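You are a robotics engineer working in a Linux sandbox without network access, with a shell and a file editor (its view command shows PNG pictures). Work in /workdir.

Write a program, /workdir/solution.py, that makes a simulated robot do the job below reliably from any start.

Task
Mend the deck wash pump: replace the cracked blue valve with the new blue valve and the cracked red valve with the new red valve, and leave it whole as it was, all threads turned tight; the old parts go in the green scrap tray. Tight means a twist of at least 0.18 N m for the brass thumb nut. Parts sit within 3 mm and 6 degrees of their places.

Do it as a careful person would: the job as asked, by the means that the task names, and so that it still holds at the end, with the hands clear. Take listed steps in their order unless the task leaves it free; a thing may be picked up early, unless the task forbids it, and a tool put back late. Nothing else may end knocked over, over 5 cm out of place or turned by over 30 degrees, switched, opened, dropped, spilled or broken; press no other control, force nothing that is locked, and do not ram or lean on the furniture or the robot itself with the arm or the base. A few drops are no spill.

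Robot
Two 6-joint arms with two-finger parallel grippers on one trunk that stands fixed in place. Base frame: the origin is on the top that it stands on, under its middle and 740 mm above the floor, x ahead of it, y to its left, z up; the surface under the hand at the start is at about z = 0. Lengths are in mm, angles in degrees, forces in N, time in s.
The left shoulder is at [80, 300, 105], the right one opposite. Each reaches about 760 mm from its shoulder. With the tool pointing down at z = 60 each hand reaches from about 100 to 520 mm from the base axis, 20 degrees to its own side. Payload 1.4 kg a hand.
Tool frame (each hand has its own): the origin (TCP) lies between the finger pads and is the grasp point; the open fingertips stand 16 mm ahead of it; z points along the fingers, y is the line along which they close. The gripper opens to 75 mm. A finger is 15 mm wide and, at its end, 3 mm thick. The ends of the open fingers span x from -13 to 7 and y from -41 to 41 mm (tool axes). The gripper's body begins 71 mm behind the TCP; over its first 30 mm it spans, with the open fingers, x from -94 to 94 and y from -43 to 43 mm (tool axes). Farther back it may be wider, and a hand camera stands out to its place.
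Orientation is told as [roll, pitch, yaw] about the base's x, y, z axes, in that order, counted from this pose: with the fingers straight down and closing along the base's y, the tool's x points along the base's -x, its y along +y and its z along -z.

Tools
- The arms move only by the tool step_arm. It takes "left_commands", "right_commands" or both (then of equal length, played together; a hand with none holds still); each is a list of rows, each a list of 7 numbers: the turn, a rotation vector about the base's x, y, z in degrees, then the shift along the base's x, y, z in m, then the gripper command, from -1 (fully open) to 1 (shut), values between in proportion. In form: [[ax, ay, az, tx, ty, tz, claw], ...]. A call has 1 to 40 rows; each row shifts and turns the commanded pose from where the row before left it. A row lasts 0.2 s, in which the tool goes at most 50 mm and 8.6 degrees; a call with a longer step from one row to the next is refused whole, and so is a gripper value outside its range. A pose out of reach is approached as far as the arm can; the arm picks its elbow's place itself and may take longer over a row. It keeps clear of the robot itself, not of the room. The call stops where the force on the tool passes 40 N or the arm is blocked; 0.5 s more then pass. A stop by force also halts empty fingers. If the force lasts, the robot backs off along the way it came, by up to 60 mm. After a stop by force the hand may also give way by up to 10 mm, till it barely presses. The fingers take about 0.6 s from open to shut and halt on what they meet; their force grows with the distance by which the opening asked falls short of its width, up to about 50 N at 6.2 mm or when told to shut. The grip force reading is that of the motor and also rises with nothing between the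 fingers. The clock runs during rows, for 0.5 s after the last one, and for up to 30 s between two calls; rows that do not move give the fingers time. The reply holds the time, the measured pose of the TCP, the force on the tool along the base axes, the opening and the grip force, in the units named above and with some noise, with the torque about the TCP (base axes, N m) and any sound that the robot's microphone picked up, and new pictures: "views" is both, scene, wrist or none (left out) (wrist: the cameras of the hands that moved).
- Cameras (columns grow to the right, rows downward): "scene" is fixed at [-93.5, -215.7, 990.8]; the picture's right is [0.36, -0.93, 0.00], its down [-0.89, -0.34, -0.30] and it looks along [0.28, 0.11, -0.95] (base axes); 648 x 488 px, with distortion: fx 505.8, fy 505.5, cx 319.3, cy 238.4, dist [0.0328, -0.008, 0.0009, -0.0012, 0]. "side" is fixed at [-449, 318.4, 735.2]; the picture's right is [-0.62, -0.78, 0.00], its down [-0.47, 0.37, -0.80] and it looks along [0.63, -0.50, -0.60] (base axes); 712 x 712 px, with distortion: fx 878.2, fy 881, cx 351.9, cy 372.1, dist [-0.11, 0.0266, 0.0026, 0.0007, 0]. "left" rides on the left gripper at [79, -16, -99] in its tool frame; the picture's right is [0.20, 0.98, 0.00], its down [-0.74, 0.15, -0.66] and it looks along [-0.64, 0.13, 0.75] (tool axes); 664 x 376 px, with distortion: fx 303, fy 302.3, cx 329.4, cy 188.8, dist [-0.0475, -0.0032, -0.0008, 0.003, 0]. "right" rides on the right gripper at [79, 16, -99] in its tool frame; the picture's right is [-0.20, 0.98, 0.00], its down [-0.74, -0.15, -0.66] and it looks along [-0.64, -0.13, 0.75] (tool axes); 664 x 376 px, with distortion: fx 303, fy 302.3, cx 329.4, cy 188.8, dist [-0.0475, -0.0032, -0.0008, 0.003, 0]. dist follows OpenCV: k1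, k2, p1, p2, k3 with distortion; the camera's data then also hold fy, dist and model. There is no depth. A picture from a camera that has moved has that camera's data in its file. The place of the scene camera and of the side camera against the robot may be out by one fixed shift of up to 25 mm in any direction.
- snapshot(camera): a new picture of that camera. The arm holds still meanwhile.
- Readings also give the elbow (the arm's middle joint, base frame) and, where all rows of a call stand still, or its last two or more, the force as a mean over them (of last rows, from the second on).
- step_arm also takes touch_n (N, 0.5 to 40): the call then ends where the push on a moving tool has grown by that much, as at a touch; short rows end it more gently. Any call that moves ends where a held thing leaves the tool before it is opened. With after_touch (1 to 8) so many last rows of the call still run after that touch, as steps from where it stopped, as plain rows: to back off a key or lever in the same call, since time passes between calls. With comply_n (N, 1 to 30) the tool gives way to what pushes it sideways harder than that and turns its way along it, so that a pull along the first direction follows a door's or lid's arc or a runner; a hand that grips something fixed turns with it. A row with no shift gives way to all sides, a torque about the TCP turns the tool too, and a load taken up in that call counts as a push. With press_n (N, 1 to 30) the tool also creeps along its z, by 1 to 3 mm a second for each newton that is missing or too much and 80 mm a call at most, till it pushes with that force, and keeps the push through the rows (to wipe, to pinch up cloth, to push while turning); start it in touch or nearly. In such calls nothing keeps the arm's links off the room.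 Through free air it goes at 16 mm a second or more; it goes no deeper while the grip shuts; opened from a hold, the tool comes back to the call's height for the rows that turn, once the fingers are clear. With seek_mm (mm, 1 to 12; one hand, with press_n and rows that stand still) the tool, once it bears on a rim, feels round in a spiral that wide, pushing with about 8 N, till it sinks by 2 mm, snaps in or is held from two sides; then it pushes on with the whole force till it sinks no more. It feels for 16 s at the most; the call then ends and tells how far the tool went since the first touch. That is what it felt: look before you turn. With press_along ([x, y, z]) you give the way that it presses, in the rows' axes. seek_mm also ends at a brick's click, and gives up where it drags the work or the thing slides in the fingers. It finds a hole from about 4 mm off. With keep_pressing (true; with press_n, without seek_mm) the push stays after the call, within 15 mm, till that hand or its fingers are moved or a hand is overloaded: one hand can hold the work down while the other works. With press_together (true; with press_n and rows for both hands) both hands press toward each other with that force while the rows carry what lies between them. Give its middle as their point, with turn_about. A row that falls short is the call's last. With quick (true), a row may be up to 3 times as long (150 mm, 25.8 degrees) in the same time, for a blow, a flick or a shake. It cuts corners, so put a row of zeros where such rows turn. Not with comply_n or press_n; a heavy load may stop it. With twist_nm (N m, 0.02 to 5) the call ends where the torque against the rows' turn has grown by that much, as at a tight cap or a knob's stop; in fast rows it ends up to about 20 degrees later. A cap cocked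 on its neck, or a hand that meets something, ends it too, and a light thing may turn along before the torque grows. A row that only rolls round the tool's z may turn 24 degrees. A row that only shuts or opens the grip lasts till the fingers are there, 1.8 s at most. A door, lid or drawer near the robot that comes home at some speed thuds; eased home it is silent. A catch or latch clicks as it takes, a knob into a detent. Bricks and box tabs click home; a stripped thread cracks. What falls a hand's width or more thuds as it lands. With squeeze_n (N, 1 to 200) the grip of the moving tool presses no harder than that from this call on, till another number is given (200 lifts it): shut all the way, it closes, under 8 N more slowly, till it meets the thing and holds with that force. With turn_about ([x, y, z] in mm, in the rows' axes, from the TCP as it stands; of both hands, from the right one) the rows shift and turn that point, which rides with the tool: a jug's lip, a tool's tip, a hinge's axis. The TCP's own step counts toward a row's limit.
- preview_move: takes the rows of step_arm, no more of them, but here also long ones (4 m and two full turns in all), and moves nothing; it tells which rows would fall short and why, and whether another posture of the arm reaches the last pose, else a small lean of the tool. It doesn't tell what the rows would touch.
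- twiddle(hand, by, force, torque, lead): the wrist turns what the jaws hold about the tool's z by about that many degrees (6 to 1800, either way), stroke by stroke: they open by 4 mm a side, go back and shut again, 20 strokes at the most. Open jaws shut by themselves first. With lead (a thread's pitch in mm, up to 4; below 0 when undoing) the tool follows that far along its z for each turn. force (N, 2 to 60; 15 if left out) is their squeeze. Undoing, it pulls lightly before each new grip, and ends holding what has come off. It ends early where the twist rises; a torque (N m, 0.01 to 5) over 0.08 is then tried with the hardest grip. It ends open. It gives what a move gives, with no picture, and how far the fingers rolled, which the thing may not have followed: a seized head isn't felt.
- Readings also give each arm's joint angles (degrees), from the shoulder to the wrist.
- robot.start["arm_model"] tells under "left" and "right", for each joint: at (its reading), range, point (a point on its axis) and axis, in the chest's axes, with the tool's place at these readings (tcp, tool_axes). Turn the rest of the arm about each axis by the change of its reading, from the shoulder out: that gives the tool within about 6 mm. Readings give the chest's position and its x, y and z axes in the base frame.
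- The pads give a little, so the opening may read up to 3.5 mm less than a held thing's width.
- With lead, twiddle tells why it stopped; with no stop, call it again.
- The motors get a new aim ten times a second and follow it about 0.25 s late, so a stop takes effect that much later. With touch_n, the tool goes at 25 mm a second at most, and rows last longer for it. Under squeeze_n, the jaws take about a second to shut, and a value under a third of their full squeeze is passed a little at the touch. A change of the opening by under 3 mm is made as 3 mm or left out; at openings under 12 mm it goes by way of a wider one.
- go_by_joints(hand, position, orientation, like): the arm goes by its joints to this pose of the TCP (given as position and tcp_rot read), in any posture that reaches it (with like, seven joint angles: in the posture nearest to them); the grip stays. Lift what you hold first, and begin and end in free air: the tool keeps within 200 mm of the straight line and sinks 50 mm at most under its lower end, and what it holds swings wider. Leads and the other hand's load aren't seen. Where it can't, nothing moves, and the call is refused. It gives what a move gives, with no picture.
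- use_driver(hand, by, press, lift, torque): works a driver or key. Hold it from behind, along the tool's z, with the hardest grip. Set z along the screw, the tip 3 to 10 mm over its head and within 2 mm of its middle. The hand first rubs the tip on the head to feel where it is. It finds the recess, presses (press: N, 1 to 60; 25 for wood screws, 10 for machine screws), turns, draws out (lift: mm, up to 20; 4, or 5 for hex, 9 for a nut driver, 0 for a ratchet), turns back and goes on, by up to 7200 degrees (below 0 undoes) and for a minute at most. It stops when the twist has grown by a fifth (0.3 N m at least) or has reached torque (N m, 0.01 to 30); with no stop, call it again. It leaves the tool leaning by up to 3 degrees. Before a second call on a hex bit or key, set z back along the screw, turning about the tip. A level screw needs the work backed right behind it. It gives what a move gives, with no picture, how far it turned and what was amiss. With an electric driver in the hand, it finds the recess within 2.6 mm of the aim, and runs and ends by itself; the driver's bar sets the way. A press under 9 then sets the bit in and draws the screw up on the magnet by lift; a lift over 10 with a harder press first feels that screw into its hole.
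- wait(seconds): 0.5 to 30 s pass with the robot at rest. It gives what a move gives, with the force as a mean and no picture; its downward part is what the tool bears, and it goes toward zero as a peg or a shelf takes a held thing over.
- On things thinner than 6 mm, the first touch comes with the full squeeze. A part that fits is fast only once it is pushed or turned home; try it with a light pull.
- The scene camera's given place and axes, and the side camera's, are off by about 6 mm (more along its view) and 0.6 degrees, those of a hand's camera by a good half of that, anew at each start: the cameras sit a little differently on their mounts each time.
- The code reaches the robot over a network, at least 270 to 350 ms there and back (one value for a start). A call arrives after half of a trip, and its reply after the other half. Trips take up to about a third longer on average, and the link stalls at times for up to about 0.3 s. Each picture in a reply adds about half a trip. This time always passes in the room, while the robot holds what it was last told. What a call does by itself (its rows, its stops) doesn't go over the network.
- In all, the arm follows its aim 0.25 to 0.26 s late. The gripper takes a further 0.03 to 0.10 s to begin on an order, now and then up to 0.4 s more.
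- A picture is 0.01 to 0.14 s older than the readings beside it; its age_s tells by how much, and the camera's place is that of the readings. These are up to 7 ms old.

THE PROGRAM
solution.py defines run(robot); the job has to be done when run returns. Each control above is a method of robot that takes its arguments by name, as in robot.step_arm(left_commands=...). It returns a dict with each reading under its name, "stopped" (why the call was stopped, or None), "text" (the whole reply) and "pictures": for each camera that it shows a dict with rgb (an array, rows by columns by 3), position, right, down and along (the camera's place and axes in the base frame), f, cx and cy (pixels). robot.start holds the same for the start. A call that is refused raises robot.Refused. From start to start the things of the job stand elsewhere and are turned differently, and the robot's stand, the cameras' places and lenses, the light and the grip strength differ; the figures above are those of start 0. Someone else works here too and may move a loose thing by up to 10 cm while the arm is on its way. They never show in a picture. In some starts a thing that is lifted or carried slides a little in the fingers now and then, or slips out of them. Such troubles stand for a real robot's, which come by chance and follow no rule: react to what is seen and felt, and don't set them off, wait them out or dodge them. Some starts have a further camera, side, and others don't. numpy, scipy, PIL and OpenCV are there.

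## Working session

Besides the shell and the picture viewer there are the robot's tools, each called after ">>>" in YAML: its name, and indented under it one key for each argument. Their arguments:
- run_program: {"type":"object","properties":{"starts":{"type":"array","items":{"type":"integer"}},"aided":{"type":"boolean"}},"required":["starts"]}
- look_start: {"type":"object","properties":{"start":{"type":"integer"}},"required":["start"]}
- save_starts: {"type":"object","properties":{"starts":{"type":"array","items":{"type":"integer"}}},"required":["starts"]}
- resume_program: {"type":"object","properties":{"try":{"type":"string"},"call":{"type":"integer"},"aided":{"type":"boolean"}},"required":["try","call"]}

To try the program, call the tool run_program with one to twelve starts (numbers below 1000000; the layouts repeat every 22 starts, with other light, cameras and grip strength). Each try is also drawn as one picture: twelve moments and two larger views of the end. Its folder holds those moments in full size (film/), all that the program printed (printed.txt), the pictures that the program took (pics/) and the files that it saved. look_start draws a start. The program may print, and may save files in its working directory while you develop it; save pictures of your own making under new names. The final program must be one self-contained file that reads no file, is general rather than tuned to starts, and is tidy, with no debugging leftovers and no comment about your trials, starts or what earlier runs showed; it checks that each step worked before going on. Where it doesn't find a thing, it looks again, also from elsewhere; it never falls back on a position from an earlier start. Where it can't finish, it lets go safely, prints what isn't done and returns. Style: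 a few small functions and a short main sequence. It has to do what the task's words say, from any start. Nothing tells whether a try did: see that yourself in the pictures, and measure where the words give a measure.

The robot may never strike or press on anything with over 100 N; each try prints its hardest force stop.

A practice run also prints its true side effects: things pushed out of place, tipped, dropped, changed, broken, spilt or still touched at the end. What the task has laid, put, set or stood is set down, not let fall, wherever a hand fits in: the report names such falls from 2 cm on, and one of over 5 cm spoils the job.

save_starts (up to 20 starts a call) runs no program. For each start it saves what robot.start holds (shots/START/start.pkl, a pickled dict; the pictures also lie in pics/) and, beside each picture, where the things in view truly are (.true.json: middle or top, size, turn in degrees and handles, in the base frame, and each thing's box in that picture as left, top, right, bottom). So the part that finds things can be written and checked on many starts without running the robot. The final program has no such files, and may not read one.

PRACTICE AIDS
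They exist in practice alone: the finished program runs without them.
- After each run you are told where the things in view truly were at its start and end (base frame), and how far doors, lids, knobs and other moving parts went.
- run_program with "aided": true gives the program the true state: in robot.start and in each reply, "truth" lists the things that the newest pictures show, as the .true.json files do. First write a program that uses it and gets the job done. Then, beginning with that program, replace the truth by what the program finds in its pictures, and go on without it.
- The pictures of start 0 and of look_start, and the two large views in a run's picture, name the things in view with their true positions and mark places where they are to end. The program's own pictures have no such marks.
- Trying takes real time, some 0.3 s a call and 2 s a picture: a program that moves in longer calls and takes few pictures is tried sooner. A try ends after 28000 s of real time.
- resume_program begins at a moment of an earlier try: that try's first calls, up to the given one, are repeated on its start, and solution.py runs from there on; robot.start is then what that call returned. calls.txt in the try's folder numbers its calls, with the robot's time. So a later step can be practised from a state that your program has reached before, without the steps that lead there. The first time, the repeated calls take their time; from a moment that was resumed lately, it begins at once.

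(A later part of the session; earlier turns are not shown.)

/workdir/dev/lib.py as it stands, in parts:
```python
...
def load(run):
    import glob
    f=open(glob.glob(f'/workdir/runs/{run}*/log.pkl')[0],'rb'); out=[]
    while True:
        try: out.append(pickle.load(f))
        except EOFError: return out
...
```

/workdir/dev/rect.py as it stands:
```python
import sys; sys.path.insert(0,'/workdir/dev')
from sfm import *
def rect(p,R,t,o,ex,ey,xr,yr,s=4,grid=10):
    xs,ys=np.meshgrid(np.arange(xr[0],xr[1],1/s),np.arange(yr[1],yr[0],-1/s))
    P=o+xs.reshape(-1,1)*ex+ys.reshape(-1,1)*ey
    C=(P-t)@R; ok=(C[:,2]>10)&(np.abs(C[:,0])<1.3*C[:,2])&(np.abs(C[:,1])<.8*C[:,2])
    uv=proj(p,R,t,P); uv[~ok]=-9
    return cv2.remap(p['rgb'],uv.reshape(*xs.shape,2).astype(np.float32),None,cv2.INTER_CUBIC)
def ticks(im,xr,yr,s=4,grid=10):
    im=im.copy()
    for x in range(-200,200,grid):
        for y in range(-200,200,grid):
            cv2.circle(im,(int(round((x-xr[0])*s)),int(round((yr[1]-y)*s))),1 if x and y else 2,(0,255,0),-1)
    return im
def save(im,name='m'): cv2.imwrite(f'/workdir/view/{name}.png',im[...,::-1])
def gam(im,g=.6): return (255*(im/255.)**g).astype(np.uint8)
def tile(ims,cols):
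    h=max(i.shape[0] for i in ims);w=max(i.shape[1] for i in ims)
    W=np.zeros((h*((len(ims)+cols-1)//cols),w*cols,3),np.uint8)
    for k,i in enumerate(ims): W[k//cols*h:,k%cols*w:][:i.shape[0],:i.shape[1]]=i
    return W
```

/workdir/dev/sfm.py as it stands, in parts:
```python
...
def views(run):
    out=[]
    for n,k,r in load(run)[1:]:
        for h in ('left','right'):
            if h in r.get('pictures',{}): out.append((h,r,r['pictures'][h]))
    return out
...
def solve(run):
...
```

View /workdir/view/m.png

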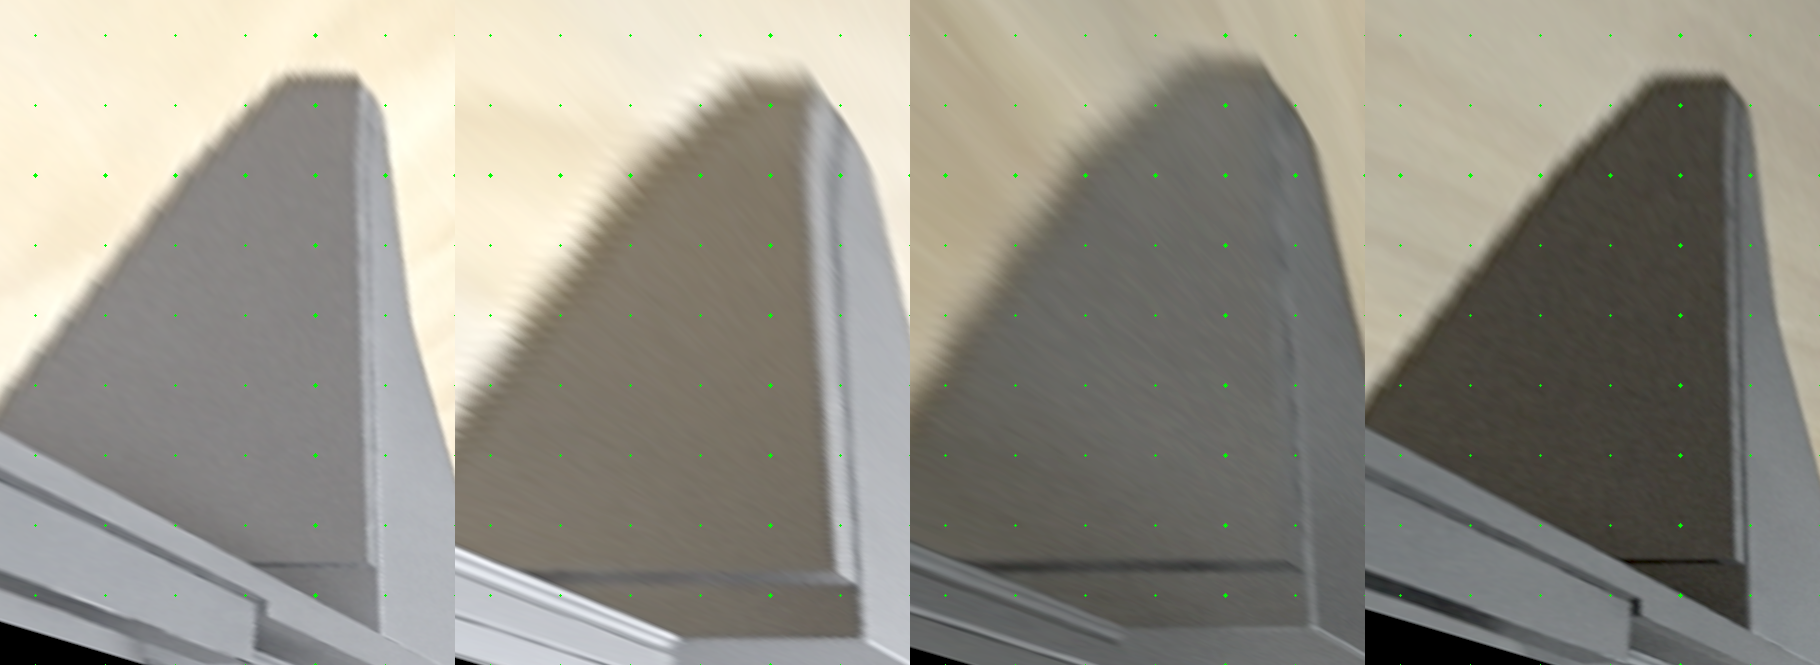

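```bash
cd /workdir; cat > dev/a_geo.py <<'E'
import cv2
import numpy as np
from scipy.optimize import least_squares
from scipy.spatial import ConvexHull
from scipy.spatial.transform import Rotation

# ---------------------------------------------------------------- poses

inv, norm = np.linalg.inv, np.linalg.norm
UP = np.array([0.0, 0.0, 1.0])
TOOL_DOWN = np.diag([-1.0, 1.0, -1.0, 1.0])


def pose_of(position=(0, 0, 0), rotation=np.eye(3)):
    pose = np.eye(4)
    pose[:3, :3], pose[:3, 3] = rotation, position
    return pose


def shift(x=0, y=0, z=0):
    return pose_of((x, y, z))


def turn(x=0, y=0, z=0):
    return pose_of(rotation=Rotation.from_rotvec((x, y, z), degrees=True).as_matrix())


def from_twist(twist):
    """The pose for a rotation vector (degrees) followed by a shift (mm)."""
    return shift(*twist[3:]) @ turn(*twist[:3])


def to_twist(pose):
    return np.concatenate([Rotation.from_matrix(pose[..., :3, :3]).as_rotvec(degrees=True), pose[..., :3, 3]], -1)


def apply(pose, points):
    return np.asarray(points, float) @ pose[:3, :3].T + pose[:3, 3]


def heading(vector):
    return np.degrees(np.arctan2(vector[1], vector[0]))


def wrap(angle, period=360):
    return (angle + period / 2) % period - period / 2


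def tilt(pose):
    return np.degrees(np.arccos(np.clip(pose[2, 2], -1, 1)))


def spread(*sigmas):
    return np.diag(np.square(np.array(sigmas, float)))


# ---------------------------------------------------------------- shapes

def prism(half_x, half_y, radius, z0, z1, bevel=0.0):
    """The corners of an upright box with rounded vertical edges and a bevelled top."""
    steps = 8 if radius > 4 else 5
    angles = np.radians((np.arange(4 * steps) + 0.5) * 90 / steps)
    ring = np.c_[np.cos(angles), np.sin(angles)]
    core = np.sign(ring) * (half_x - radius, half_y - radius)
    levels = [(radius, z0)] + [(radius - bevel * (1 - np.cos(a)), z1 - bevel * (1 - np.sin(a)))
                               for a in np.radians([0, 30, 60, 90] if bevel else [0])]
    return np.vstack([np.c_[core + ring * r, np.full(len(ring), z)] for r, z in levels])


def cylinder(radius, z0, z1, bevel=0.0):
    return prism(radius, radius, radius, z0, z1, bevel)


def hexagon(radius, z0, z1):
    angles = np.radians(np.arange(6) * 60)
    return np.array([(radius * np.cos(a), radius * np.sin(a), z) for a in angles for z in (z0, z1)])


class Shape:
    """Convex solids, with points along their edges and along rings drawn on their level faces."""

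    def __init__(self, solids, rings=(), plain=(), creases=True):
        self.corners = [np.array(s, float) for s in [*solids, *plain]]
        hulls = [ConvexHull(c) for c in self.corners]
        self.planes = [np.unique(h.equations.round(4), axis=0) for h in hulls]
        edges = [(*h.points[np.delete(h.simplices[i], k)], h.equations[i, :3], h.equations[j, :3], False)
                 for h in hulls[:len(solids)] for i, near in enumerate(h.neighbors) for k, j in enumerate(near)
                 if j > i and h.equations[i, :3] @ h.equations[j, :3] < 0.99999]
        for x, y, z, radius in rings:
            ring = cylinder(radius, z, z) + (x, y, 0)
            edges += [(a, b, UP, UP, True) for a, b in zip(ring[:len(ring) // 2], np.roll(ring[:len(ring) // 2], 1, 0))]
        rows = []
        for a, b, first, second, marked in edges:
            count = int(np.ceil(norm(b - a) / 2))
            sharp = marked or (creases and first @ second < 0.6)
            rows += [np.r_[a + (b - a) * (i + 0.5) / count, (b - a) / count, first, second, sharp] for i in range(count)]
        self.rows = np.array(rows).reshape(-1, 13)

    def outline(self, eye):
        """The edge points, and their steps along the edge, that face an eye at this place."""
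        sight = eye - self.rows[:, :3]
        first, second = ((sight * self.rows[:, k:k + 3]).sum(1) > 0 for k in (6, 9))
        rows = self.rows[(first != second) | (first & (self.rows[:, 12] > 0))]
        return rows[:, :3], rows[:, 3:6]

    def hides(self, points, eye, margin):
        """Which points the solids, grown by the margin, hide from the eye."""
        hidden = np.zeros(len(points), bool)
        for planes in self.planes:
            start = points @ planes[:, :3].T + planes[:, 3] - margin
            rate = (eye - points) @ planes[:, :3].T + 1e-9
            crossing = -start / rate
            enter = np.where(rate < 0, crossing, 0).max(1, initial=0)
            hidden |= enter < np.where(rate > 0, crossing, 1).min(1, initial=1)
        return hidden


E
cat > dev/c_view.py <<'E'
# ---------------------------------------------------------------- pictures

class View:
    """An undistorted picture with its camera's pose and the things known to stand in the way."""

    def __init__(self, picture):
        self.lens = np.array([[picture["f"], 0, picture["cx"]],
                              [0, picture.get("fy", picture["f"]), picture["cy"]], [0, 0, 1]], float)
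        self.size = picture["rgb"].shape[1::-1]
        maps = cv2.initUndistortRectifyMap(self.lens, np.array(picture.get("dist", np.zeros(5)), float), None,
                                           self.lens, self.size, cv2.CV_32FC1)
        self.rgb = cv2.remap(np.ascontiguousarray(picture["rgb"]), *maps, cv2.INTER_CUBIC, borderMode=cv2.BORDER_REPLICATE)
        self.smooth = cv2.GaussianBlur(self.rgb.astype(np.float32), (0, 0), 0.6)
        axes = Rotation.from_matrix(np.c_[picture["right"], picture["down"], picture["along"]]).as_matrix()
        self.told = self.camera = pose_of(picture["position"], axes)
        self.blockers = []

    def project(self, points):
        local = apply(inv(self.camera), points)
        return (local / np.maximum(local[..., 2:], 1e-3)) @ self.lens[:2].T

    def at_height(self, pixel, z):
        ray = self.camera[:3, :3] @ inv(self.lens) @ np.r_[pixel, 1]
        return self.camera[:3, 3] + ray * (z - self.camera[2, 3]) / min(ray[2], -1e-3)

    def sees(self, points, others=(), margin=-0.3):
        """Which points lie in the picture and are hidden neither by the blockers nor by the others."""
        pixels = self.project(points)
        seen = np.all((pixels > 4) & (pixels < np.array(self.size) - 5), 1)
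        for things, grow in ((others, margin), (self.blockers, 1.2)):
            for shape, pose in things:
                back = inv(pose)
                seen[seen] = ~shape.hides(apply(back, points[seen]), apply(back, self.camera[:3, 3]), grow)
        return seen

    def contour(self, shape, pose, others):
        """The shape's visible edge points (in its own frame), their pixels, normals and weights."""
        points, steps = shape.outline(apply(inv(pose), self.camera[:3, 3]))
        seen = self.sees(apply(pose, points), [(shape, pose), *others])
        points, steps = points[seen], steps[seen]
        pixels = self.project(apply(pose, points))
        along = self.project(apply(pose, points + steps)) - pixels
        length = norm(along, axis=1) + 1e-9
        return points, pixels, along[:, ::-1] * (1, -1) / length[:, None], np.minimum(length / 4, 1.5)

    def nearest_edges(self, pixels, normals, reach):
        """How far along each normal the likeliest edge lies, and how clear (0 to 1) it is."""
        steps = np.arange(-reach - 1.5, reach + 1.6, 0.5)
        line = pixels[:, None] + normals[:, None] * steps[:, None]
        side = normals[:, None, ::-1] * (1, -1)
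        left, middle, right = (cv2.remap(self.smooth, (line + k * side).astype(np.float32), None, cv2.INTER_LINEAR,
                                         borderMode=cv2.BORDER_REPLICATE) for k in (-1, 0, 1))
        profile = (left + middle + right) / 3
        across = norm(profile[:, 2:] - profile[:, :-2], axis=2)
        along = norm(right - left, axis=2)[:, 2:-2] / 2
        before, here, after = across[:, :-2], across[:, 1:-1], across[:, 2:]
        clear = np.maximum(here - along, 0) / (4 + 0.04 * profile[:, 2:-2].mean(2))
        clear = np.where((here >= before) & (here > after), clear ** 2 / (1 + clear ** 2), 0)
        best = np.arange(len(pixels)), np.argmax(clear * here ** 0.3 * np.exp(-(steps[2:-2] / reach) ** 2), 1)
        fraction = (before - after)[best] / np.minimum((before - 2 * here + after)[best], -1e-6) / 2
        return steps[2:-2][best[1]] + 0.5 * np.clip(fraction, -1, 1), clear[best]

    def direction_maps(self, slack):
        """For eight directions, how clear an edge that faces that way is within the slack of each pixel."""
        soft = cv2.GaussianBlur(self.smooth, (0, 0), 0.7)
        dx, dy = (cv2.Sobel(soft, -1, *order) / 8 for order in ((1, 0), (0, 1)))
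        xx, yy, xy = (dx * dx).sum(2), (dy * dy).sum(2), (dx * dy).sum(2)
        angle, power = np.arctan2(2 * xy, xx - yy) / 2, (xx + yy) / (4 + 0.04 * soft.mean(2)) ** 2
        maps = [(power / (1 + power) * np.cos(angle - k * np.pi / 8) ** 8).astype(np.float32) for k in range(8)]
        near = [cv2.dilate(m, np.ones((2 * slack + 1,) * 2)) for m in maps]
        return [cv2.GaussianBlur(m, (0, 0), 0.4 * slack) - 0.7 * cv2.blur(m, (10 * slack + 5,) * 2) for m in near]


class Fit:
    """A shape's pose found in a picture, the information in it, and the share and amount of edge that agrees."""

    def __init__(self, pose, information=np.zeros((6, 6)), share=0.0, amount=0.0):
        self.pose, self.information, self.share, self.amount = pose, information, share, amount


def refine(view, shape, guess, covariance, others=(), reaches=(5, 3, 2, 1.5), start=None):
    """Pull the shape's edges onto the picture's, held to the guess by its covariance (a twist in its own frame)."""
    pose, prior = guess if start is None else start, inv(covariance)
    for reach in reaches:
        points, pixels, normals, length = view.contour(shape, pose, others)
        if len(points) < 8:
            return Fit(guess)
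        offsets, clear = view.nearest_edges(pixels, normals, reach)
        targets = pixels + normals * offsets[:, None]
        for _ in range(3):
            relative = inv(view.camera) @ pose
            local = apply(relative, points)
            flat = local[:, :2] / local[:, 2:]
            errors = ((targets - flat * view.lens.diagonal()[:2] - view.lens[:2, 2]) * normals).sum(1)
            pull = normals * view.lens.diagonal()[:2] / local[:, 2:]
            pull = np.c_[pull, -(pull * flat).sum(1)] @ relative[:3, :3]
            slope = np.c_[np.radians(np.cross(points, pull)), pull]
            agree = clear / (1 + (errors / (0.5 * reach)) ** 2) ** 2
            weighted = slope.T * agree * length / (0.6 * reach) ** 2
            information = weighted @ slope
            step = np.linalg.solve(information + prior, weighted @ errors - prior @ to_twist(inv(guess) @ pose))
            pose = pose @ from_twist(step)
    amount = (agree * length).sum()
    return Fit(pose, information, amount / length.sum(), amount)


def search(view, shape, guesses, covariance, radius, others=(), slack=2, tries=4):
    """Slide each guess's outline over the picture by up to the radius (px); the refined best matches, best first."""
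    pad = radius + 5
    maps = [np.pad(m, pad) for m in view.direction_maps(slack)]
    found = []
    for guess in guesses:
        _, pixels, normals, length = view.contour(shape, guess, others)
        if len(pixels) < 8:
            continue
        picks = np.searchsorted(np.cumsum(length), (np.arange(120) + 0.5) / 120 * length.sum())
        bins = np.round(np.arctan2(normals[picks, 1], normals[picks, 0]) * 8 / np.pi).astype(int) % 8
        score = sum(maps[b][v:v + 2 * radius + 1:slack, u:u + 2 * radius + 1:slack]
                    for b, (u, v) in zip(bins, np.round(pixels[picks]).astype(int) + 5))
        row, column = np.unravel_index(score.argmax(), score.shape)
        found.append((score.max(), guess, pixels.mean(0), np.array([column, row]) * slack - radius))
    fits = []
    for _, guess, middle, slide in sorted(found, key=lambda f: -f[0])[:tries]:
        start = slid(view, guess, covariance, middle, slide)
        fits.append(refine(view, shape, start, covariance, others, (2 * slack + 2, 4, 3, 2, 1.5)))
    return sorted(fits, key=lambda f: -f.share * f.amount) or [Fit(guesses[0])]


def slid(view, pose, covariance, middle, slide):
    """The likeliest change of the pose that moves its picture, round the middle pixel, by the slide."""
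    depth = apply(inv(view.camera), pose[:3, 3])[2]
    pixels = middle + 25 * np.array([(1, 0), (-1, 0), (0, 1), (0, -1)])
    points = apply(inv(pose) @ view.camera, np.c_[pixels, np.ones(4)] @ inv(view.lens).T * depth)

    def misfit(twist):
        moved = view.project(apply(pose @ from_twist(twist), points))
        return np.r_[(moved - pixels - slide).ravel(), np.linalg.solve(np.linalg.cholesky(covariance), twist)]

    return pose @ from_twist(least_squares(misfit, np.zeros(6), max_nfev=6).x)


E
cat > dev/fitfinger.py <<'E'
import sys; sys.path.insert(0,'/workdir/dev')
exec(open('/workdir/dev/a_geo.py').read()); exec(open('/workdir/dev/c_view.py').read())
import lib,pickle
from rect import tile,save,gam,views
def finger(v,sg):
    # sections: z, near x, far x, inner y, outer y
    S=np.array(v).reshape(-1,5)
    sec=[[(x,sg*y,z) for x,y in ((n,i),(n,o),(f,i),(f,i+1.0))] for z,n,f,i,o in S]
    return [sec[k]+sec[k+1] for k in range(len(S)-1)]
def fingers(v,w):
    return Shape([np.array(s)+(0,sg*w/2,0) for sg in(-1,1) for s in finger(v,sg)],creases=False)
v0=np.array([14.5,6.3,-5,0,1.6, 0,6.6,-19,.3,4, -14,7,-30.5,.7,6.5, -50,8,-58,2,21.5])
data=[]
for run in ('005_start1','005_start4'):
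    for h,r,p in views(run): data.append((run+h,h,r,p))
for s in range(40):
    d=pickle.load(open(f'/workdir/shots/{s}/start.pkl','rb'))
    for h in('left','right'): data.append((str(s)+h,h,d,d['pictures'][h]))
def rail(): return Shape([],plain=[prism(36,70,1,-95,-64)+(-20,0,0)])
def draw(view,items,g=.7,s=2):
    im=cv2.resize(gam(view.rgb,g),None,fx=s,fy=s,interpolation=cv2.INTER_CUBIC)
    for k,(sh,po) in enumerate(items):
        _,px,_,_=view.contour(sh,po,items[:k]+items[k+1:])
        for u,v in px: im[int(round((v+.5)*s-.5)),int(round((u+.5)*s-.5))]=(0,255,0)
    return im
if __name__=='__main__':
    VW=[]
    for key,h,r,p in data:
        vw=View(p); T=pose_of(*lib.pose(r,h)); vw.camera=inv(T)@vw.told; vw.blockers=[(rail(),np.eye(4))]
        VW.append([vw,r[h+'_grip_width'],np.eye(4)])
    cov=spread(.3,.3,.3,3,3,3); v=v0.copy()
    for it in range(5):
        cache={}; rows=[]
        for n,(vw,w,P) in enumerate(VW):
            if w not in cache: cache[w]=fingers(v,w)
            f=search(vw,cache[w],[np.eye(4)],cov,22)[0] if it==0 else refine(vw,cache[w],np.eye(4),cov,start=P,reaches=(3,2,1.5))
            VW[n][2]=f.pose; rows.append(np.r_[to_twist(f.pose),f.share])
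        rows=np.array(rows); print(it,'mean',rows[16:].mean(0),'std',rows[16:].std(0),'minshare',np.sort(rows[:,6])[:8])
        # shape step: silhouette distance of measured edge points
        tg=[]
        for (vw,w,P),row in zip(VW,rows):
            if row[6]<.45: tg.append(None); continue
            pts,px,nr,ln=vw.contour(cache[w],P,[]); o,c=vw.nearest_edges(px,nr,3); k=c>.6
            # barycentric tie of the points to the section corners
            base=np.vstack(cache[w].corners); tie=[]
            idx=[(a,b) for s in range(6) for a in range(s*8,s*8+8) for b in range(s*8,a)]; A=base[[i for i,_ in idx]];B=base[[j for _,j in idx]]
            t=np.clip(((pts[k,None]-A)*(B-A)).sum(2)/((B-A)**2).sum(1),0,1); dd=norm(A+t[...,None]*(B-A)-pts[k,None],axis=2); e=dd.argmin(1)
            tg.append((np.array(idx)[e],t[np.arange(len(e)),e],(px+nr*o[:,None])[k],nr[k],ln[k]))
        keys=sorted({d[0] for d,t in zip(data,tg) if t is not None}); kid={k:i for i,k in enumerate(keys)}
        def resid(v,n,tw):
            vw,w,_=VW[n]; ij,t,tar,nr,ln=tg[n]
            base=np.vstack([np.array(s)+(0,sg*w/2,0) for sg in(-1,1) for s in finger(v,sg)])
            p=base[ij[:,0]]*(1-t[:,None])+base[ij[:,1]]*t[:,None]
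            return ((vw.project(apply(from_twist(tw),p))-tar)*nr).sum(1)
        N=20+6*len(keys); x=np.r_[v,np.zeros(N-20)]
        for n,d in enumerate(data):
            if tg[n] is not None: x[20+6*kid[d[0]]:][:6]=rows[n,:6]
        sg=np.r_[[2]*20,np.tile([.25,.25,.25,2.3,2.3,2.3],len(keys))]; x0=np.r_[v0,np.zeros(N-20)]
        for _ in range(3):
            H=np.diag(1/sg**2); g=(x-x0)/sg**2
            for n,d in enumerate(data):
                if tg[n] is None: continue
                ids=np.r_[:20,20+6*kid[d[0]]+np.arange(6)]; y=x[ids]; e=resid(y[:20],n,y[20:])
                J=np.array([(resid((y+dl)[:20],n,(y+dl)[20:])-e)/1e-3 for dl in np.eye(26)*1e-3]).T
                w=tg[n][4]/(1+(e/.7)**2)**2/1.**2
                H[np.ix_(ids,ids)]+=J.T*w@J; g[ids]+=J.T*w@e
            x-=np.linalg.solve(H,g)
        v=x[:20]; print(v.reshape(-1,5))
        for n,d in enumerate(data):
            if tg[n] is not None: VW[n][2]=from_twist(x[20+6*kid[d[0]]:][:6])
    print(rows[:16])
    save(tile([draw(VW[n][0],[(fingers(v,VW[n][1]),VW[n][2])])[200:700,200:1200] for n in (0,2,4,17)],2))
E
time python3 dev/fitfinger.py
```

```text
0 mean [ 0.06  0.44 -0.    0.3   0.44  0.26  0.36] std [0.21 0.12 0.12 2.71 1.98 2.82 0.04] minshare [0.27 0.27 0.31 0.31 0.31 0.32 0.32 0.33]
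[[ 13.86   6.1   -4.7   -0.43   2.07]
 [ -0.03   6.77 -17.17  -0.37   4.04]
 [-13.39   6.44 -28.47   0.23   6.91]
 [-48.98   6.53 -59.04   2.42  21.87]]
1 mean [ 0.06  0.25 -0.04  0.65  0.4  -0.29  0.49] std [0.2  0.16 0.12 2.72 1.98 2.84 0.06] minshare [0.35 0.38 0.39 0.39 0.4  0.41 0.42 0.42]
[[ 13.34   6.52  -4.33  -0.36   2.28]
 [  0.45   6.83 -16.17  -0.36   4.4 ]
 [-13.11   6.98 -28.06   0.35   6.54]
 [-48.81   7.18 -59.95   2.5   21.13]]
2 mean [ 0.06  0.01 -0.02  0.14  0.41  0.25  0.5 ] std [0.19 0.16 0.11 2.72 1.98 2.83 0.05] minshare [0.36 0.39 0.4  0.41 0.42 0.42 0.42 0.43]
[[ 13.79   6.25  -4.54  -0.21   2.5 ]
 [  1.53   6.36 -15.82  -0.23   4.68]
 [-12.27   6.5  -28.17   0.52   6.83]
 [-46.93   6.61 -60.31   2.91  21.08]]
3 mean [ 0.07  0.01 -0.02  0.04  0.42  0.28  0.5 ] std [0.19 0.16 0.1  2.74 1.98 2.85 0.05] minshare [0.36 0.38 0.38 0.39 0.4  0.4  0.41 0.41]
[[ 14.29   5.95  -4.84  -0.04   2.68]
 [  2.63   5.98 -15.62  -0.09   4.83]
 [-11.57   5.97 -28.31   0.65   7.16]
 [-46.05   6.08 -60.66   3.15  21.34]]
4 mean [ 0.06  0.02 -0.02  0.03  0.43  0.24  0.49] std [0.2  0.16 0.1  2.75 1.98 2.86 0.05] minshare [0.32 0.35 0.35 0.35 0.37 0.38 0.4  0.41]
[[ 14.4    5.84  -4.92   0.02   2.77]
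 [  3.31   5.84 -15.21  -0.05   4.84]
 [-11.4    5.81 -28.25   0.68   7.26]
 [-45.89   6.   -60.84   3.23  21.36]]
[[-0.02  0.07  0.03 -2.61 -1.05  4.65  0.59]
 [ 0.01  0.1   0.06 -2.63 -0.96  4.79  0.59]
 [-0.03  0.06  0.07 -2.11 -1.2   4.07  0.64]
 [ 0.23 -0.13 -0.04 -1.57 -1.18  0.64  0.37]
 [ 0.01  0.1   0.09  1.31  1.14  3.13  0.54]
 [-0.02  0.03  0.02  1.4   0.99  3.38  0.57]
 [-0.04 -0.04  0.18  1.9   0.92  2.36  0.64]
 [-0.11 -0.21 -0.01  0.08  1.72  2.44  0.35]
 [ 0.43 -0.16 -0.15  0.63 -1.95  0.88  0.57]
 [ 0.39 -0.06 -0.14  0.47 -2.    1.06  0.58]
 [ 0.49 -0.08 -0.08  0.72 -2.02  0.74  0.65]
 [ 0.23 -0.19  0.01 -1.66 -2.35  1.43  0.35]
 [ 0.4   0.31  0.03  3.92 -1.27 -1.89  0.32]
 [ 0.24  0.37 -0.09  3.68 -1.38 -1.92  0.58]
 [ 0.2   0.29 -0.08  4.12 -1.55 -2.18  0.62]
 [ 0.12 -0.12 -0.04 -0.78 -0.23  1.59  0.44]]
real	0m23.118s
user	0m21.665s
sys	0m1.518s
```

View /workdir/view/m.png

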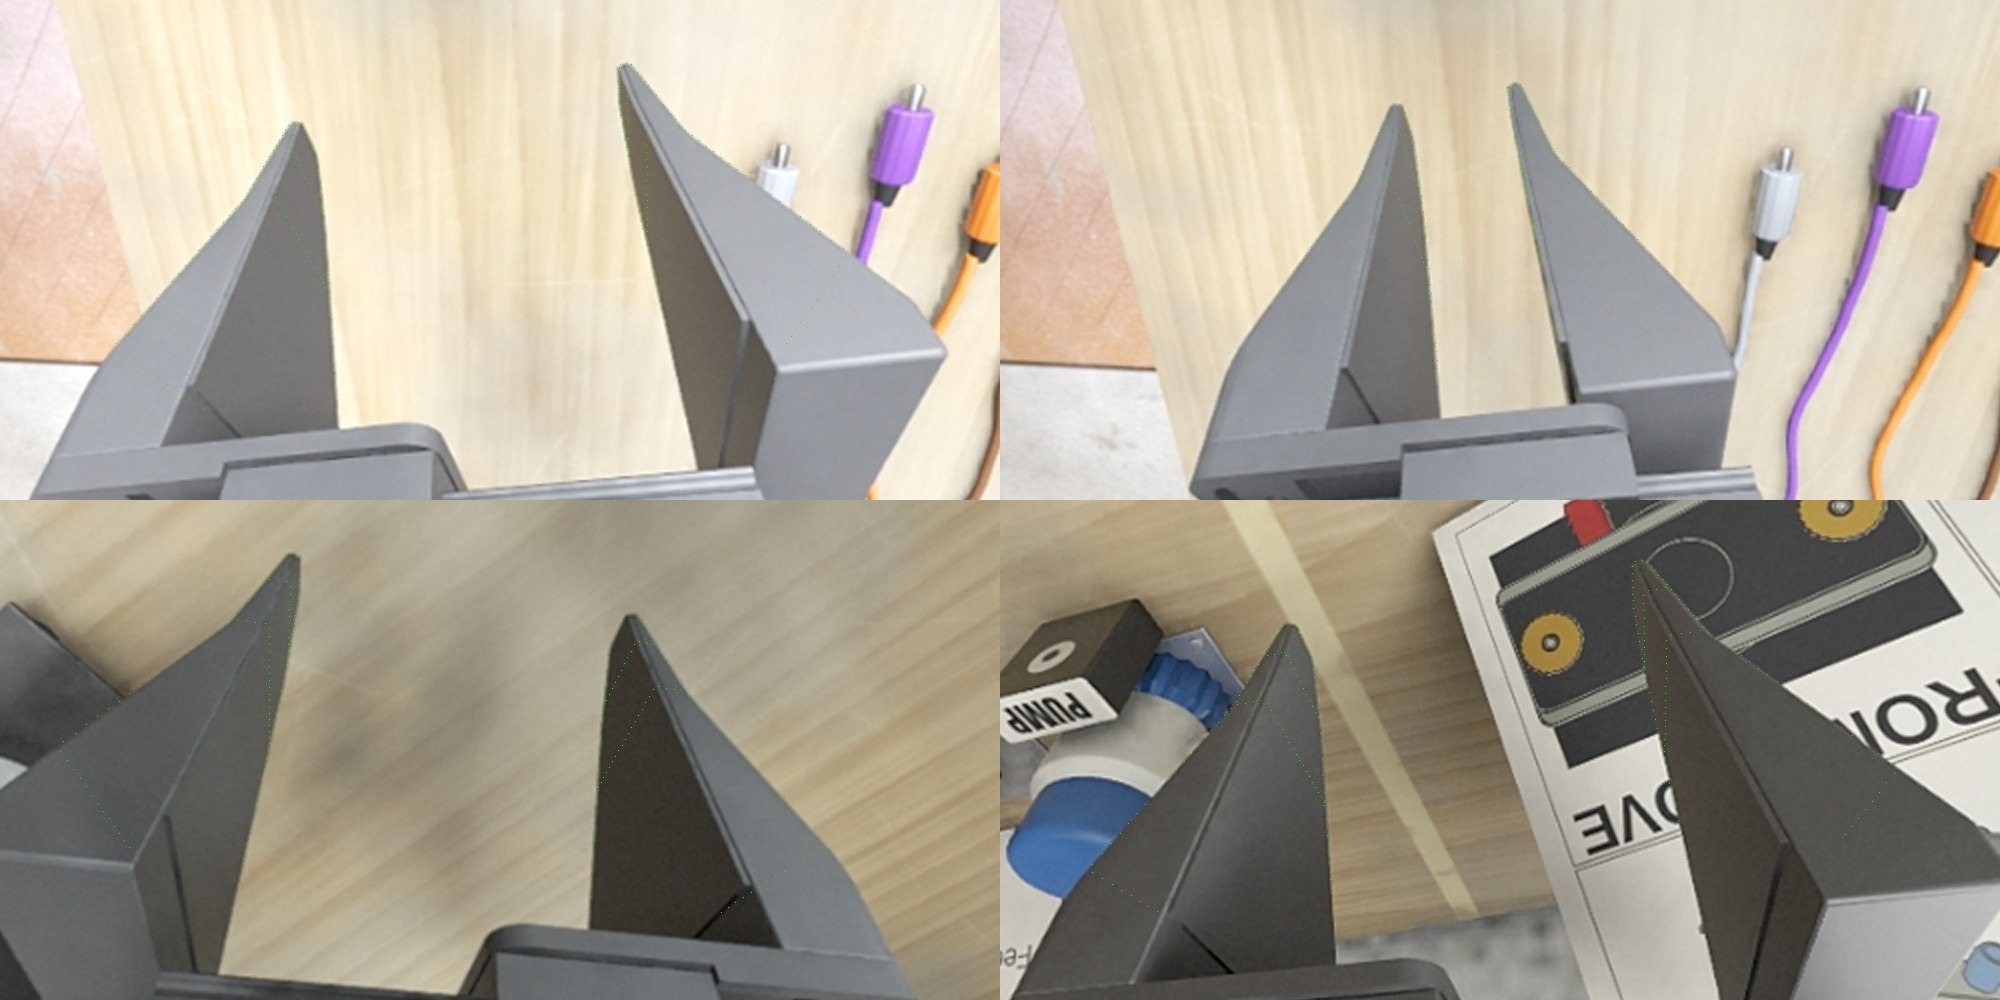

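```bash
cd /workdir; python3 - <<'E'
s=open('dev/a_geo.py').read()
s=s.replace('''        for x, y, z, radius in rings:''','''        seams = Counter(corner for c in self.corners for corner in set(map(tuple, c)))
        edges = [e for e in edges if min(seams[tuple(e[0])], seams[tuple(e[1])]) < 2 or not seamless]
        for x, y, z, radius in rings:''')
s=s.replace("creases=True):","seamless=False):").replace("(creases and first @ second < 0.6)","(first @ second < 0.6 and not seamless)")
s=s.replace("import cv2","from collections import Counter\n\nimport cv2")
s=s.replace("        seams = Counter","        seams = Counter").replace('''        edges = [e for e in edges if min(seams[tuple(e[0])], seams[tuple(e[1])]) < 2 or not seamless]''','''        edges = [e for e in edges
                 if not (seamless and e[0][2] == e[1][2] and seams[tuple(e[0])] > 1 and seams[tuple(e[1])] > 1)]''')
open('dev/a_geo.py','w').write(s)
s=open('dev/fitfinger.py').read()
s=s.replace("creases=False","seamless=True").replace("np.r_[[2]*20,","np.r_[[.5,.3,1,.2,1,.2,.3,2,.3,1,1,.3,2,.5,2,.2,.5,2,1,2],").replace("range(5):","range(6):")
s=s.replace("print(v.reshape(-1,5))","it==5 and print(v.reshape(-1,5))").replace("if row[6]<.45","if row[6]<(.45 if it==0 else .6) or w<1").replace("14.5,6.3,-5,0,1.6, 0,6.6,-19,.3,4, -14,7,-30.5,.7,6.5, -50,8,-58,2,21.5","14.5,6.5,-5,0,2.2, 0,6.8,-17.5,0,4.5, -12.5,7,-28.5,.5,6.8, -48,7.3,-60,2.5,21.3")
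open('dev/fitfinger.py','w').write(s)
E
python3 dev/fitfinger.py
```

```text
0 mean [ 0.07  0.15 -0.01 -0.13  0.43 -0.11  0.61] std [0.19 0.15 0.1  2.74 1.98 2.82 0.07] minshare [0.45 0.47 0.48 0.49 0.5  0.51 0.52 0.52]
1 mean [ 0.07  0.01 -0.02 -0.51  0.43  0.01  0.69] std [0.19 0.16 0.11 2.75 1.98 2.85 0.07] minshare [0.42 0.42 0.43 0.48 0.52 0.54 0.55 0.56]
2 mean [ 0.07  0.   -0.02 -0.57  0.43  0.22  0.69] std [0.19 0.16 0.1  2.75 1.98 2.86 0.07] minshare [0.41 0.41 0.42 0.49 0.5  0.53 0.54 0.56]
3 mean [ 0.07  0.   -0.02 -0.58  0.43  0.25  0.69] std [0.19 0.16 0.1  2.75 1.98 2.86 0.07] minshare [0.41 0.41 0.42 0.49 0.49 0.53 0.54 0.56]
4 mean [ 0.07 -0.   -0.02 -0.59  0.43  0.27  0.69] std [0.19 0.16 0.1  2.75 1.98 2.85 0.07] minshare [0.41 0.41 0.42 0.49 0.49 0.53 0.55 0.56]
5 mean [ 0.07  0.   -0.02 -0.58  0.43  0.25  0.69] std [0.19 0.16 0.1  2.75 1.98 2.85 0.07] minshare [0.41 0.41 0.42 0.49 0.49 0.53 0.55 0.56]
[[ 14.35   6.49  -4.55  -0.01   2.78]
 [  0.05   6.5  -17.5    0.03   5.31]
 [-12.81   6.81 -29.27   0.87   7.39]
 [-47.97   6.71 -61.04   3.02  22.11]]
[[ 0.02  0.04  0.03 -3.24 -1.06  4.67  0.79]
 [ 0.06  0.06  0.07 -3.28 -0.98  4.9   0.8 ]
 [ 0.01  0.04  0.14 -2.72 -1.18  4.12  0.78]
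 [ 0.07 -0.05 -0.1  -1.58 -0.94  0.03  0.41]
 [-0.05  0.02  0.07  0.67  1.14  3.16  0.75]
 [-0.07 -0.01 -0.01  0.77  0.99  3.42  0.77]
 [-0.07 -0.05  0.11  1.26  0.9   2.48  0.77]
 [-0.01 -0.12  0.02 -0.14  1.55  2.14  0.41]
 [ 0.49 -0.2  -0.15 -0.   -1.96  0.9   0.79]
 [ 0.46 -0.11 -0.1  -0.19 -2.01  1.16  0.8 ]
 [ 0.52 -0.1   0.02  0.09 -1.99  0.84  0.78]
 [ 0.12 -0.13  0.02 -1.76 -2.1   0.92  0.42]
 [ 0.23  0.41 -0.05  3.57 -1.41 -1.98  0.78]
 [ 0.18  0.35 -0.14  3.05 -1.38 -1.85  0.8 ]
 [ 0.13  0.3  -0.12  3.35 -1.49 -1.77  0.79]
 [ 0.12 -0.08  0.02 -1.78 -0.14  2.34  0.49]]
```

```bash
cd /workdir; cat > dev/dims.py <<'E'
import sys; sys.path.insert(0,'/workdir/dev')
exec(open('/workdir/dev/a_geo.py').read()); exec(open('/workdir/dev/c_view.py').read())
import lib,pickle,functools
from rect import tile,save,gam,views
from scipy.spatial import cKDTree
FS=[(14.4,6.2,-4.7,0,2.7),(0,6.3,-17.7,0,5.3),(-12.5,6.5,-29,.8,7.4),(-48,6.5,-61,3,22)]
@functools.lru_cache(None)
def fingers(w):
    sec=lambda sg:[[(x,sg*(y+w/2),z) for x,y in ((n,i),(n,o),(f,i),(f,i+1.0))] for z,n,f,i,o in FS]
    return Shape([sec(sg)[k]+sec(sg)[k+1] for sg in(-1,1) for k in range(3)],plain=[prism(36,70,1,-95,-64)+(-20,0,0)]+[[(x,sg*(y+w/2),z) for x in(7,-60) for y in (3,24) for z in(-48,-70)] for sg in(-1,1)],seamless=True)
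def draw(view,items,g=.7,s=2,col=(0,255,0)):
    im=cv2.resize(gam(view.rgb,g),None,fx=s,fy=s,interpolation=cv2.INTER_CUBIC)
    for k,(sh,po) in enumerate(items):
        _,px,_,_=view.contour(sh,po,items[:k]+items[k+1:])
        for u,v in px: cv2.circle(im,(int(round(((u+.5)*s-.5)*16)),int(round(((v+.5)*s-.5)*16))),10,col,-1,cv2.LINE_AA,4)
    return im
def fit_dims(make,d0,sig,obs,cov,rounds=4,reach=2.5):
    """obs: list of [view,pose,others]; per-view free pose with covariance cov about its given pose"""
    names=list(d0); d=np.array([d0[k] for k in names],float); dstart=d.copy(); sg=np.array([sig.get(k,3) for k in names])
    for it in range(rounds):
        sh=make(**dict(zip(names,d))); key=lambda r:np.c_[r[:,:3],3*(r[:,3:6]/norm(r[:,3:6],axis=1,keepdims=True))**2]
        alt=[make(**dict(zip(names,d+e*.05))) for e in np.eye(len(d))]; trees=[cKDTree(key(a.rows)) for a in alt]
        H=np.diag(1/sg**2); g=(dstart-d)/sg**2; shares=[]
        for o in obs:
            vw,P0,oth=o[:3]; f=refine(vw,sh,P0,cov,oth,start=o[3] if len(o)>3 else None); o[3:]=[f.pose]; shares.append(f.share)
            if f.share<.25: continue
            pts,st=sh.outline(apply(inv(f.pose),vw.camera[:3,3])); st=st[vw.sees(apply(f.pose,pts),[(sh,f.pose),*oth])]
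            pts,px,nr,ln=vw.contour(sh,f.pose,oth); off,cl=vw.nearest_edges(px,nr,reach); w=cl*ln/(1+(off/(reach/2))**2)**2
            J=[]; u=st/norm(st,axis=1,keepdims=True)
            for a,t in zip(alt,trees):
                dl=a.rows[t.query(key(np.c_[pts,st]))[1],:3]-pts; dl-=u*(dl*u).sum(1,keepdims=True); dl[norm(dl,axis=1)>.2]=0
                J.append(((vw.project(apply(f.pose,pts+dl))-px)*nr).sum(1)/.05)
            for e in np.eye(6): J.append(((vw.project(apply(f.pose@from_twist(e*.01),pts))-px)*nr).sum(1)/.01)
            J=np.array(J).T; A=J.T*w@J; b=J.T*w@off; n=len(d); A[n:,n:]+=inv(cov); b[n:]-=inv(cov)@to_twist(inv(P0)@f.pose)
            K=A[:n,n:]@inv(A[n:,n:]); H+=A[:n,:n]-K@A[n:,:n]; g+=b[:n]-K@b[n:]
        d+=np.linalg.solve(H,g)
        print('share',np.round(np.percentile(shares,[0,10,50,90]),2))
    print({k:(round(float(a),2),round(float(b),2)) for k,a,b in zip(names,d,np.sqrt(np.diag(inv(H))))})
    return dict(zip(names,d))
E
cat > dev/fitpump.py <<'E'
exec(open('/workdir/dev/dims.py').read())
def port(x,r,z,y1): return apply(shift(x,0,z)@turn(90,0,0),cylinder(r,34,y1))
def make(hx,hy,hr,hz,bx,by,br,bz0,bz1,px,py,pz,kr,kz,kb,nr,nz0,nz1,nx,hole,ox,oz,orad,oy,mr):
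    return Shape([prism(hx,hy,hr,bz1,hz),prism(bx,by,br,bz0,bz1),prism(px,py,.3,pz-.2,pz),cylinder(kr,hz,kz,kb),*[cylinder(nr,nz0,nz1)+(s*nx,0,0) for s in(-1,1)],*[port(s*ox,orad,oz,oy) for s in(-1,1)],cylinder(mr,pz,bz0)],rings=[(s*nx,0,nz1,hole) for s in(-1,1)])
d0=dict(hx=74,hy=28,hr=7,hz=122,bx=74,by=34,br=8,bz0=76,bz1=100,px=70,py=52,pz=6,kr=16,kz=140,kb=3,nr=13.6,nz0=126,nz1=137,nx=58,hole=3.5,ox=18,oz=88,orad=7.5,oy=57,mr=34)
obs=[]; sh=make(**d0)
for run,(x,y,a) in (('004_start0',(201,-50,-107)),('004_start1',(172,-19,-88.5)),('004_start4',(170,-39,-84))):
    V=views(run); Rs,ts=pickle.load(open(f'/workdir/dev/true_{run}.pkl','rb')); P=shift(x,y,0)@turn(0,0,a); VW=[]
    for (h,r,p),R,t in zip(V,Rs,ts):
        vw=View(p); T=pose_of(*lib.pose(r,h)); vw.camera=inv(T)@vw.told
        f=search(vw,fingers(75),[np.eye(4)],spread(.3,.3,.3,3,3,3),22,tries=1)[0] if not VW or VW[-1][1]!=h else f
        vw.camera=pose_of(t,R); vw.blockers=[(fingers(75),vw.camera@inv(vw.told)@T@f.pose)]; VW.append((vw,h))
    fs=[search(vw,sh,[P],spread(.5,.5,2,8,8,2),30,tries=1)[0] for vw,h in VW[:8]]
    P=max(fs,key=lambda f:f.amount*f.share).pose; print(to_twist(P))
    obs+=[[vw,P,[]] for vw,h in VW]
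d=fit_dims(make,d0,dict(hz=.01,nx=.01),obs,spread(.5,.5,.5,2,2,2),5)
sh=make(**d)
save(tile([draw(obs[n][0],[(sh,obs[n][3])])[:560,200:1150] for n in (2,30,45,90)],2))
E
time python3 dev/fitpump.py
```

```text
[   0.65    0.83 -109.21  211.62  -51.34    0.19]
[  0.21   1.16 -88.22 171.43 -16.23  -0.66]
[  0.09   0.81 -83.09 174.03 -37.75   1.39]
share [0.35 0.39 0.46 0.54]
share [0.38 0.42 0.5  0.58]
share [0.4  0.43 0.51 0.59]
share [0.4  0.44 0.53 0.61]
share [0.41 0.44 0.53 0.61]
{'hx': (73.73, 0.02), 'hy': (27.78, 0.01), 'hr': (5.64, 0.06), 'hz': (122.0, 0.01), 'bx': (73.83, 0.03), 'by': (34.07, 0.02), 'br': (6.16, 0.08), 'bz0': (76.62, 0.06), 'bz1': (99.88, 0.04), 'px': (69.57, 0.04), 'py': (52.22, 0.03), 'pz': (8.36, 0.11), 'kr': (16.71, 0.02), 'kz': (141.22, 0.19), 'kb': (3.88, 0.31), 'nr': (13.54, 0.01), 'nz0': (127.79, 0.04), 'nz1': (137.27, 0.03), 'nx': (58.01, 0.01), 'hole': (3.48, 0.02), 'ox': (18.63, 0.05), 'oz': (88.79, 0.06), 'orad': (6.56, 0.04), 'oy': (57.06, 0.04), 'mr': (34.25, 0.04)}
real	1m0.493s
user	1m38.153s
sys	0m1.588s
```

View /workdir/view/m.png

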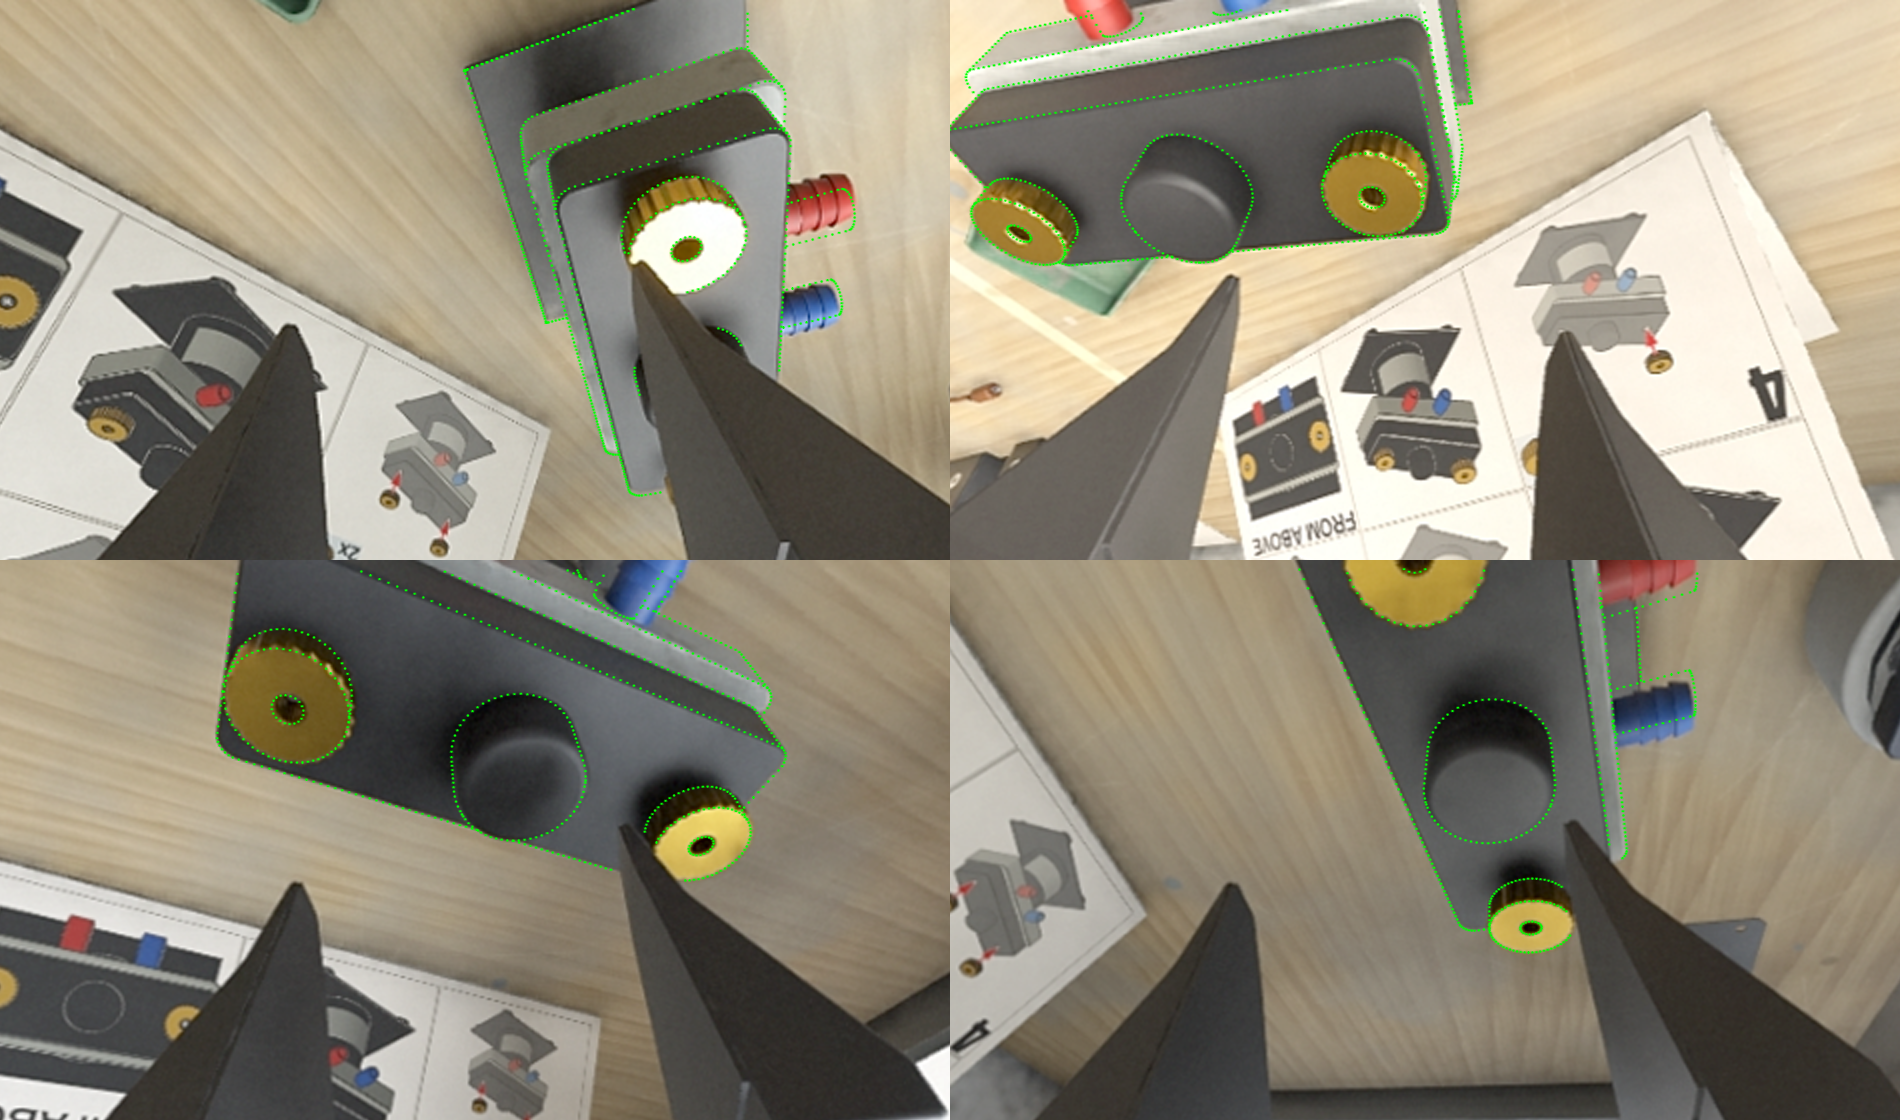

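```bash
cd /workdir; sed -i 's/ox=18,oz=88,orad=7.5/ox=22,oz=88,orad=7/; s/pz=6,kr=16/pz=8,kr=16.8/; s/nz0=126/nz0=127.8/; s/hr=7,/hr=6,/; s/br=8,/br=6,/; s/for n in (2,30,45,90)/for n in (2,30)/' dev/fitpump.py; python3 dev/fitpump.py | grep -v share; python3 - <<'E'
exec(open('/workdir/dev/dims.py').read())
import json
ims=[]
for s in range(40):
    d=pickle.load(open(f'shots/{s}/start.pkl','rb')); v=View(d['pictures']['scene'])
    c=v.project(np.array([110,-120,40.])); sc=1000/v.lens[0,0]*apply(inv(v.camera),[110,-120,40.])[2]/1000
    M=np.array([[sc/2,0,0],[0,sc/2,0]])*1.5; M[:,2]=c-M[:,:2]@[130,130]
    ims.append(cv2.warpAffine(v.rgb,M,(260,260),flags=cv2.WARP_INVERSE_MAP|cv2.INTER_LINEAR))
save(tile(ims,8))
E
```

```text
[  -0.01    0.46 -109.26  210.84  -52.97    0.27]
[  0.09   0.49 -88.36 171.62 -18.13   0.79]
[  0.01   0.54 -83.12 174.35 -38.38   1.3 ]
{'hx': (73.83, 0.02), 'hy': (27.82, 0.01), 'hr': (5.91, 0.06), 'hz': (122.0, 0.01), 'bx': (73.89, 0.03), 'by': (34.07, 0.02), 'br': (6.26, 0.08), 'bz0': (77.07, 0.06), 'bz1': (100.13, 0.04), 'px': (69.47, 0.04), 'py': (52.15, 0.03), 'pz': (8.73, 0.1), 'kr': (16.71, 0.01), 'kz': (139.82, 0.18), 'kb': (1.06, 0.28), 'nr': (13.55, 0.01), 'nz0': (128.01, 0.04), 'nz1': (137.34, 0.02), 'nx': (58.0, 0.01), 'hole': (3.46, 0.02), 'ox': (22.99, 0.02), 'oz': (88.58, 0.04), 'orad': (7.58, 0.02), 'oy': (56.8, 0.03), 'mr': (34.18, 0.04)}
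```

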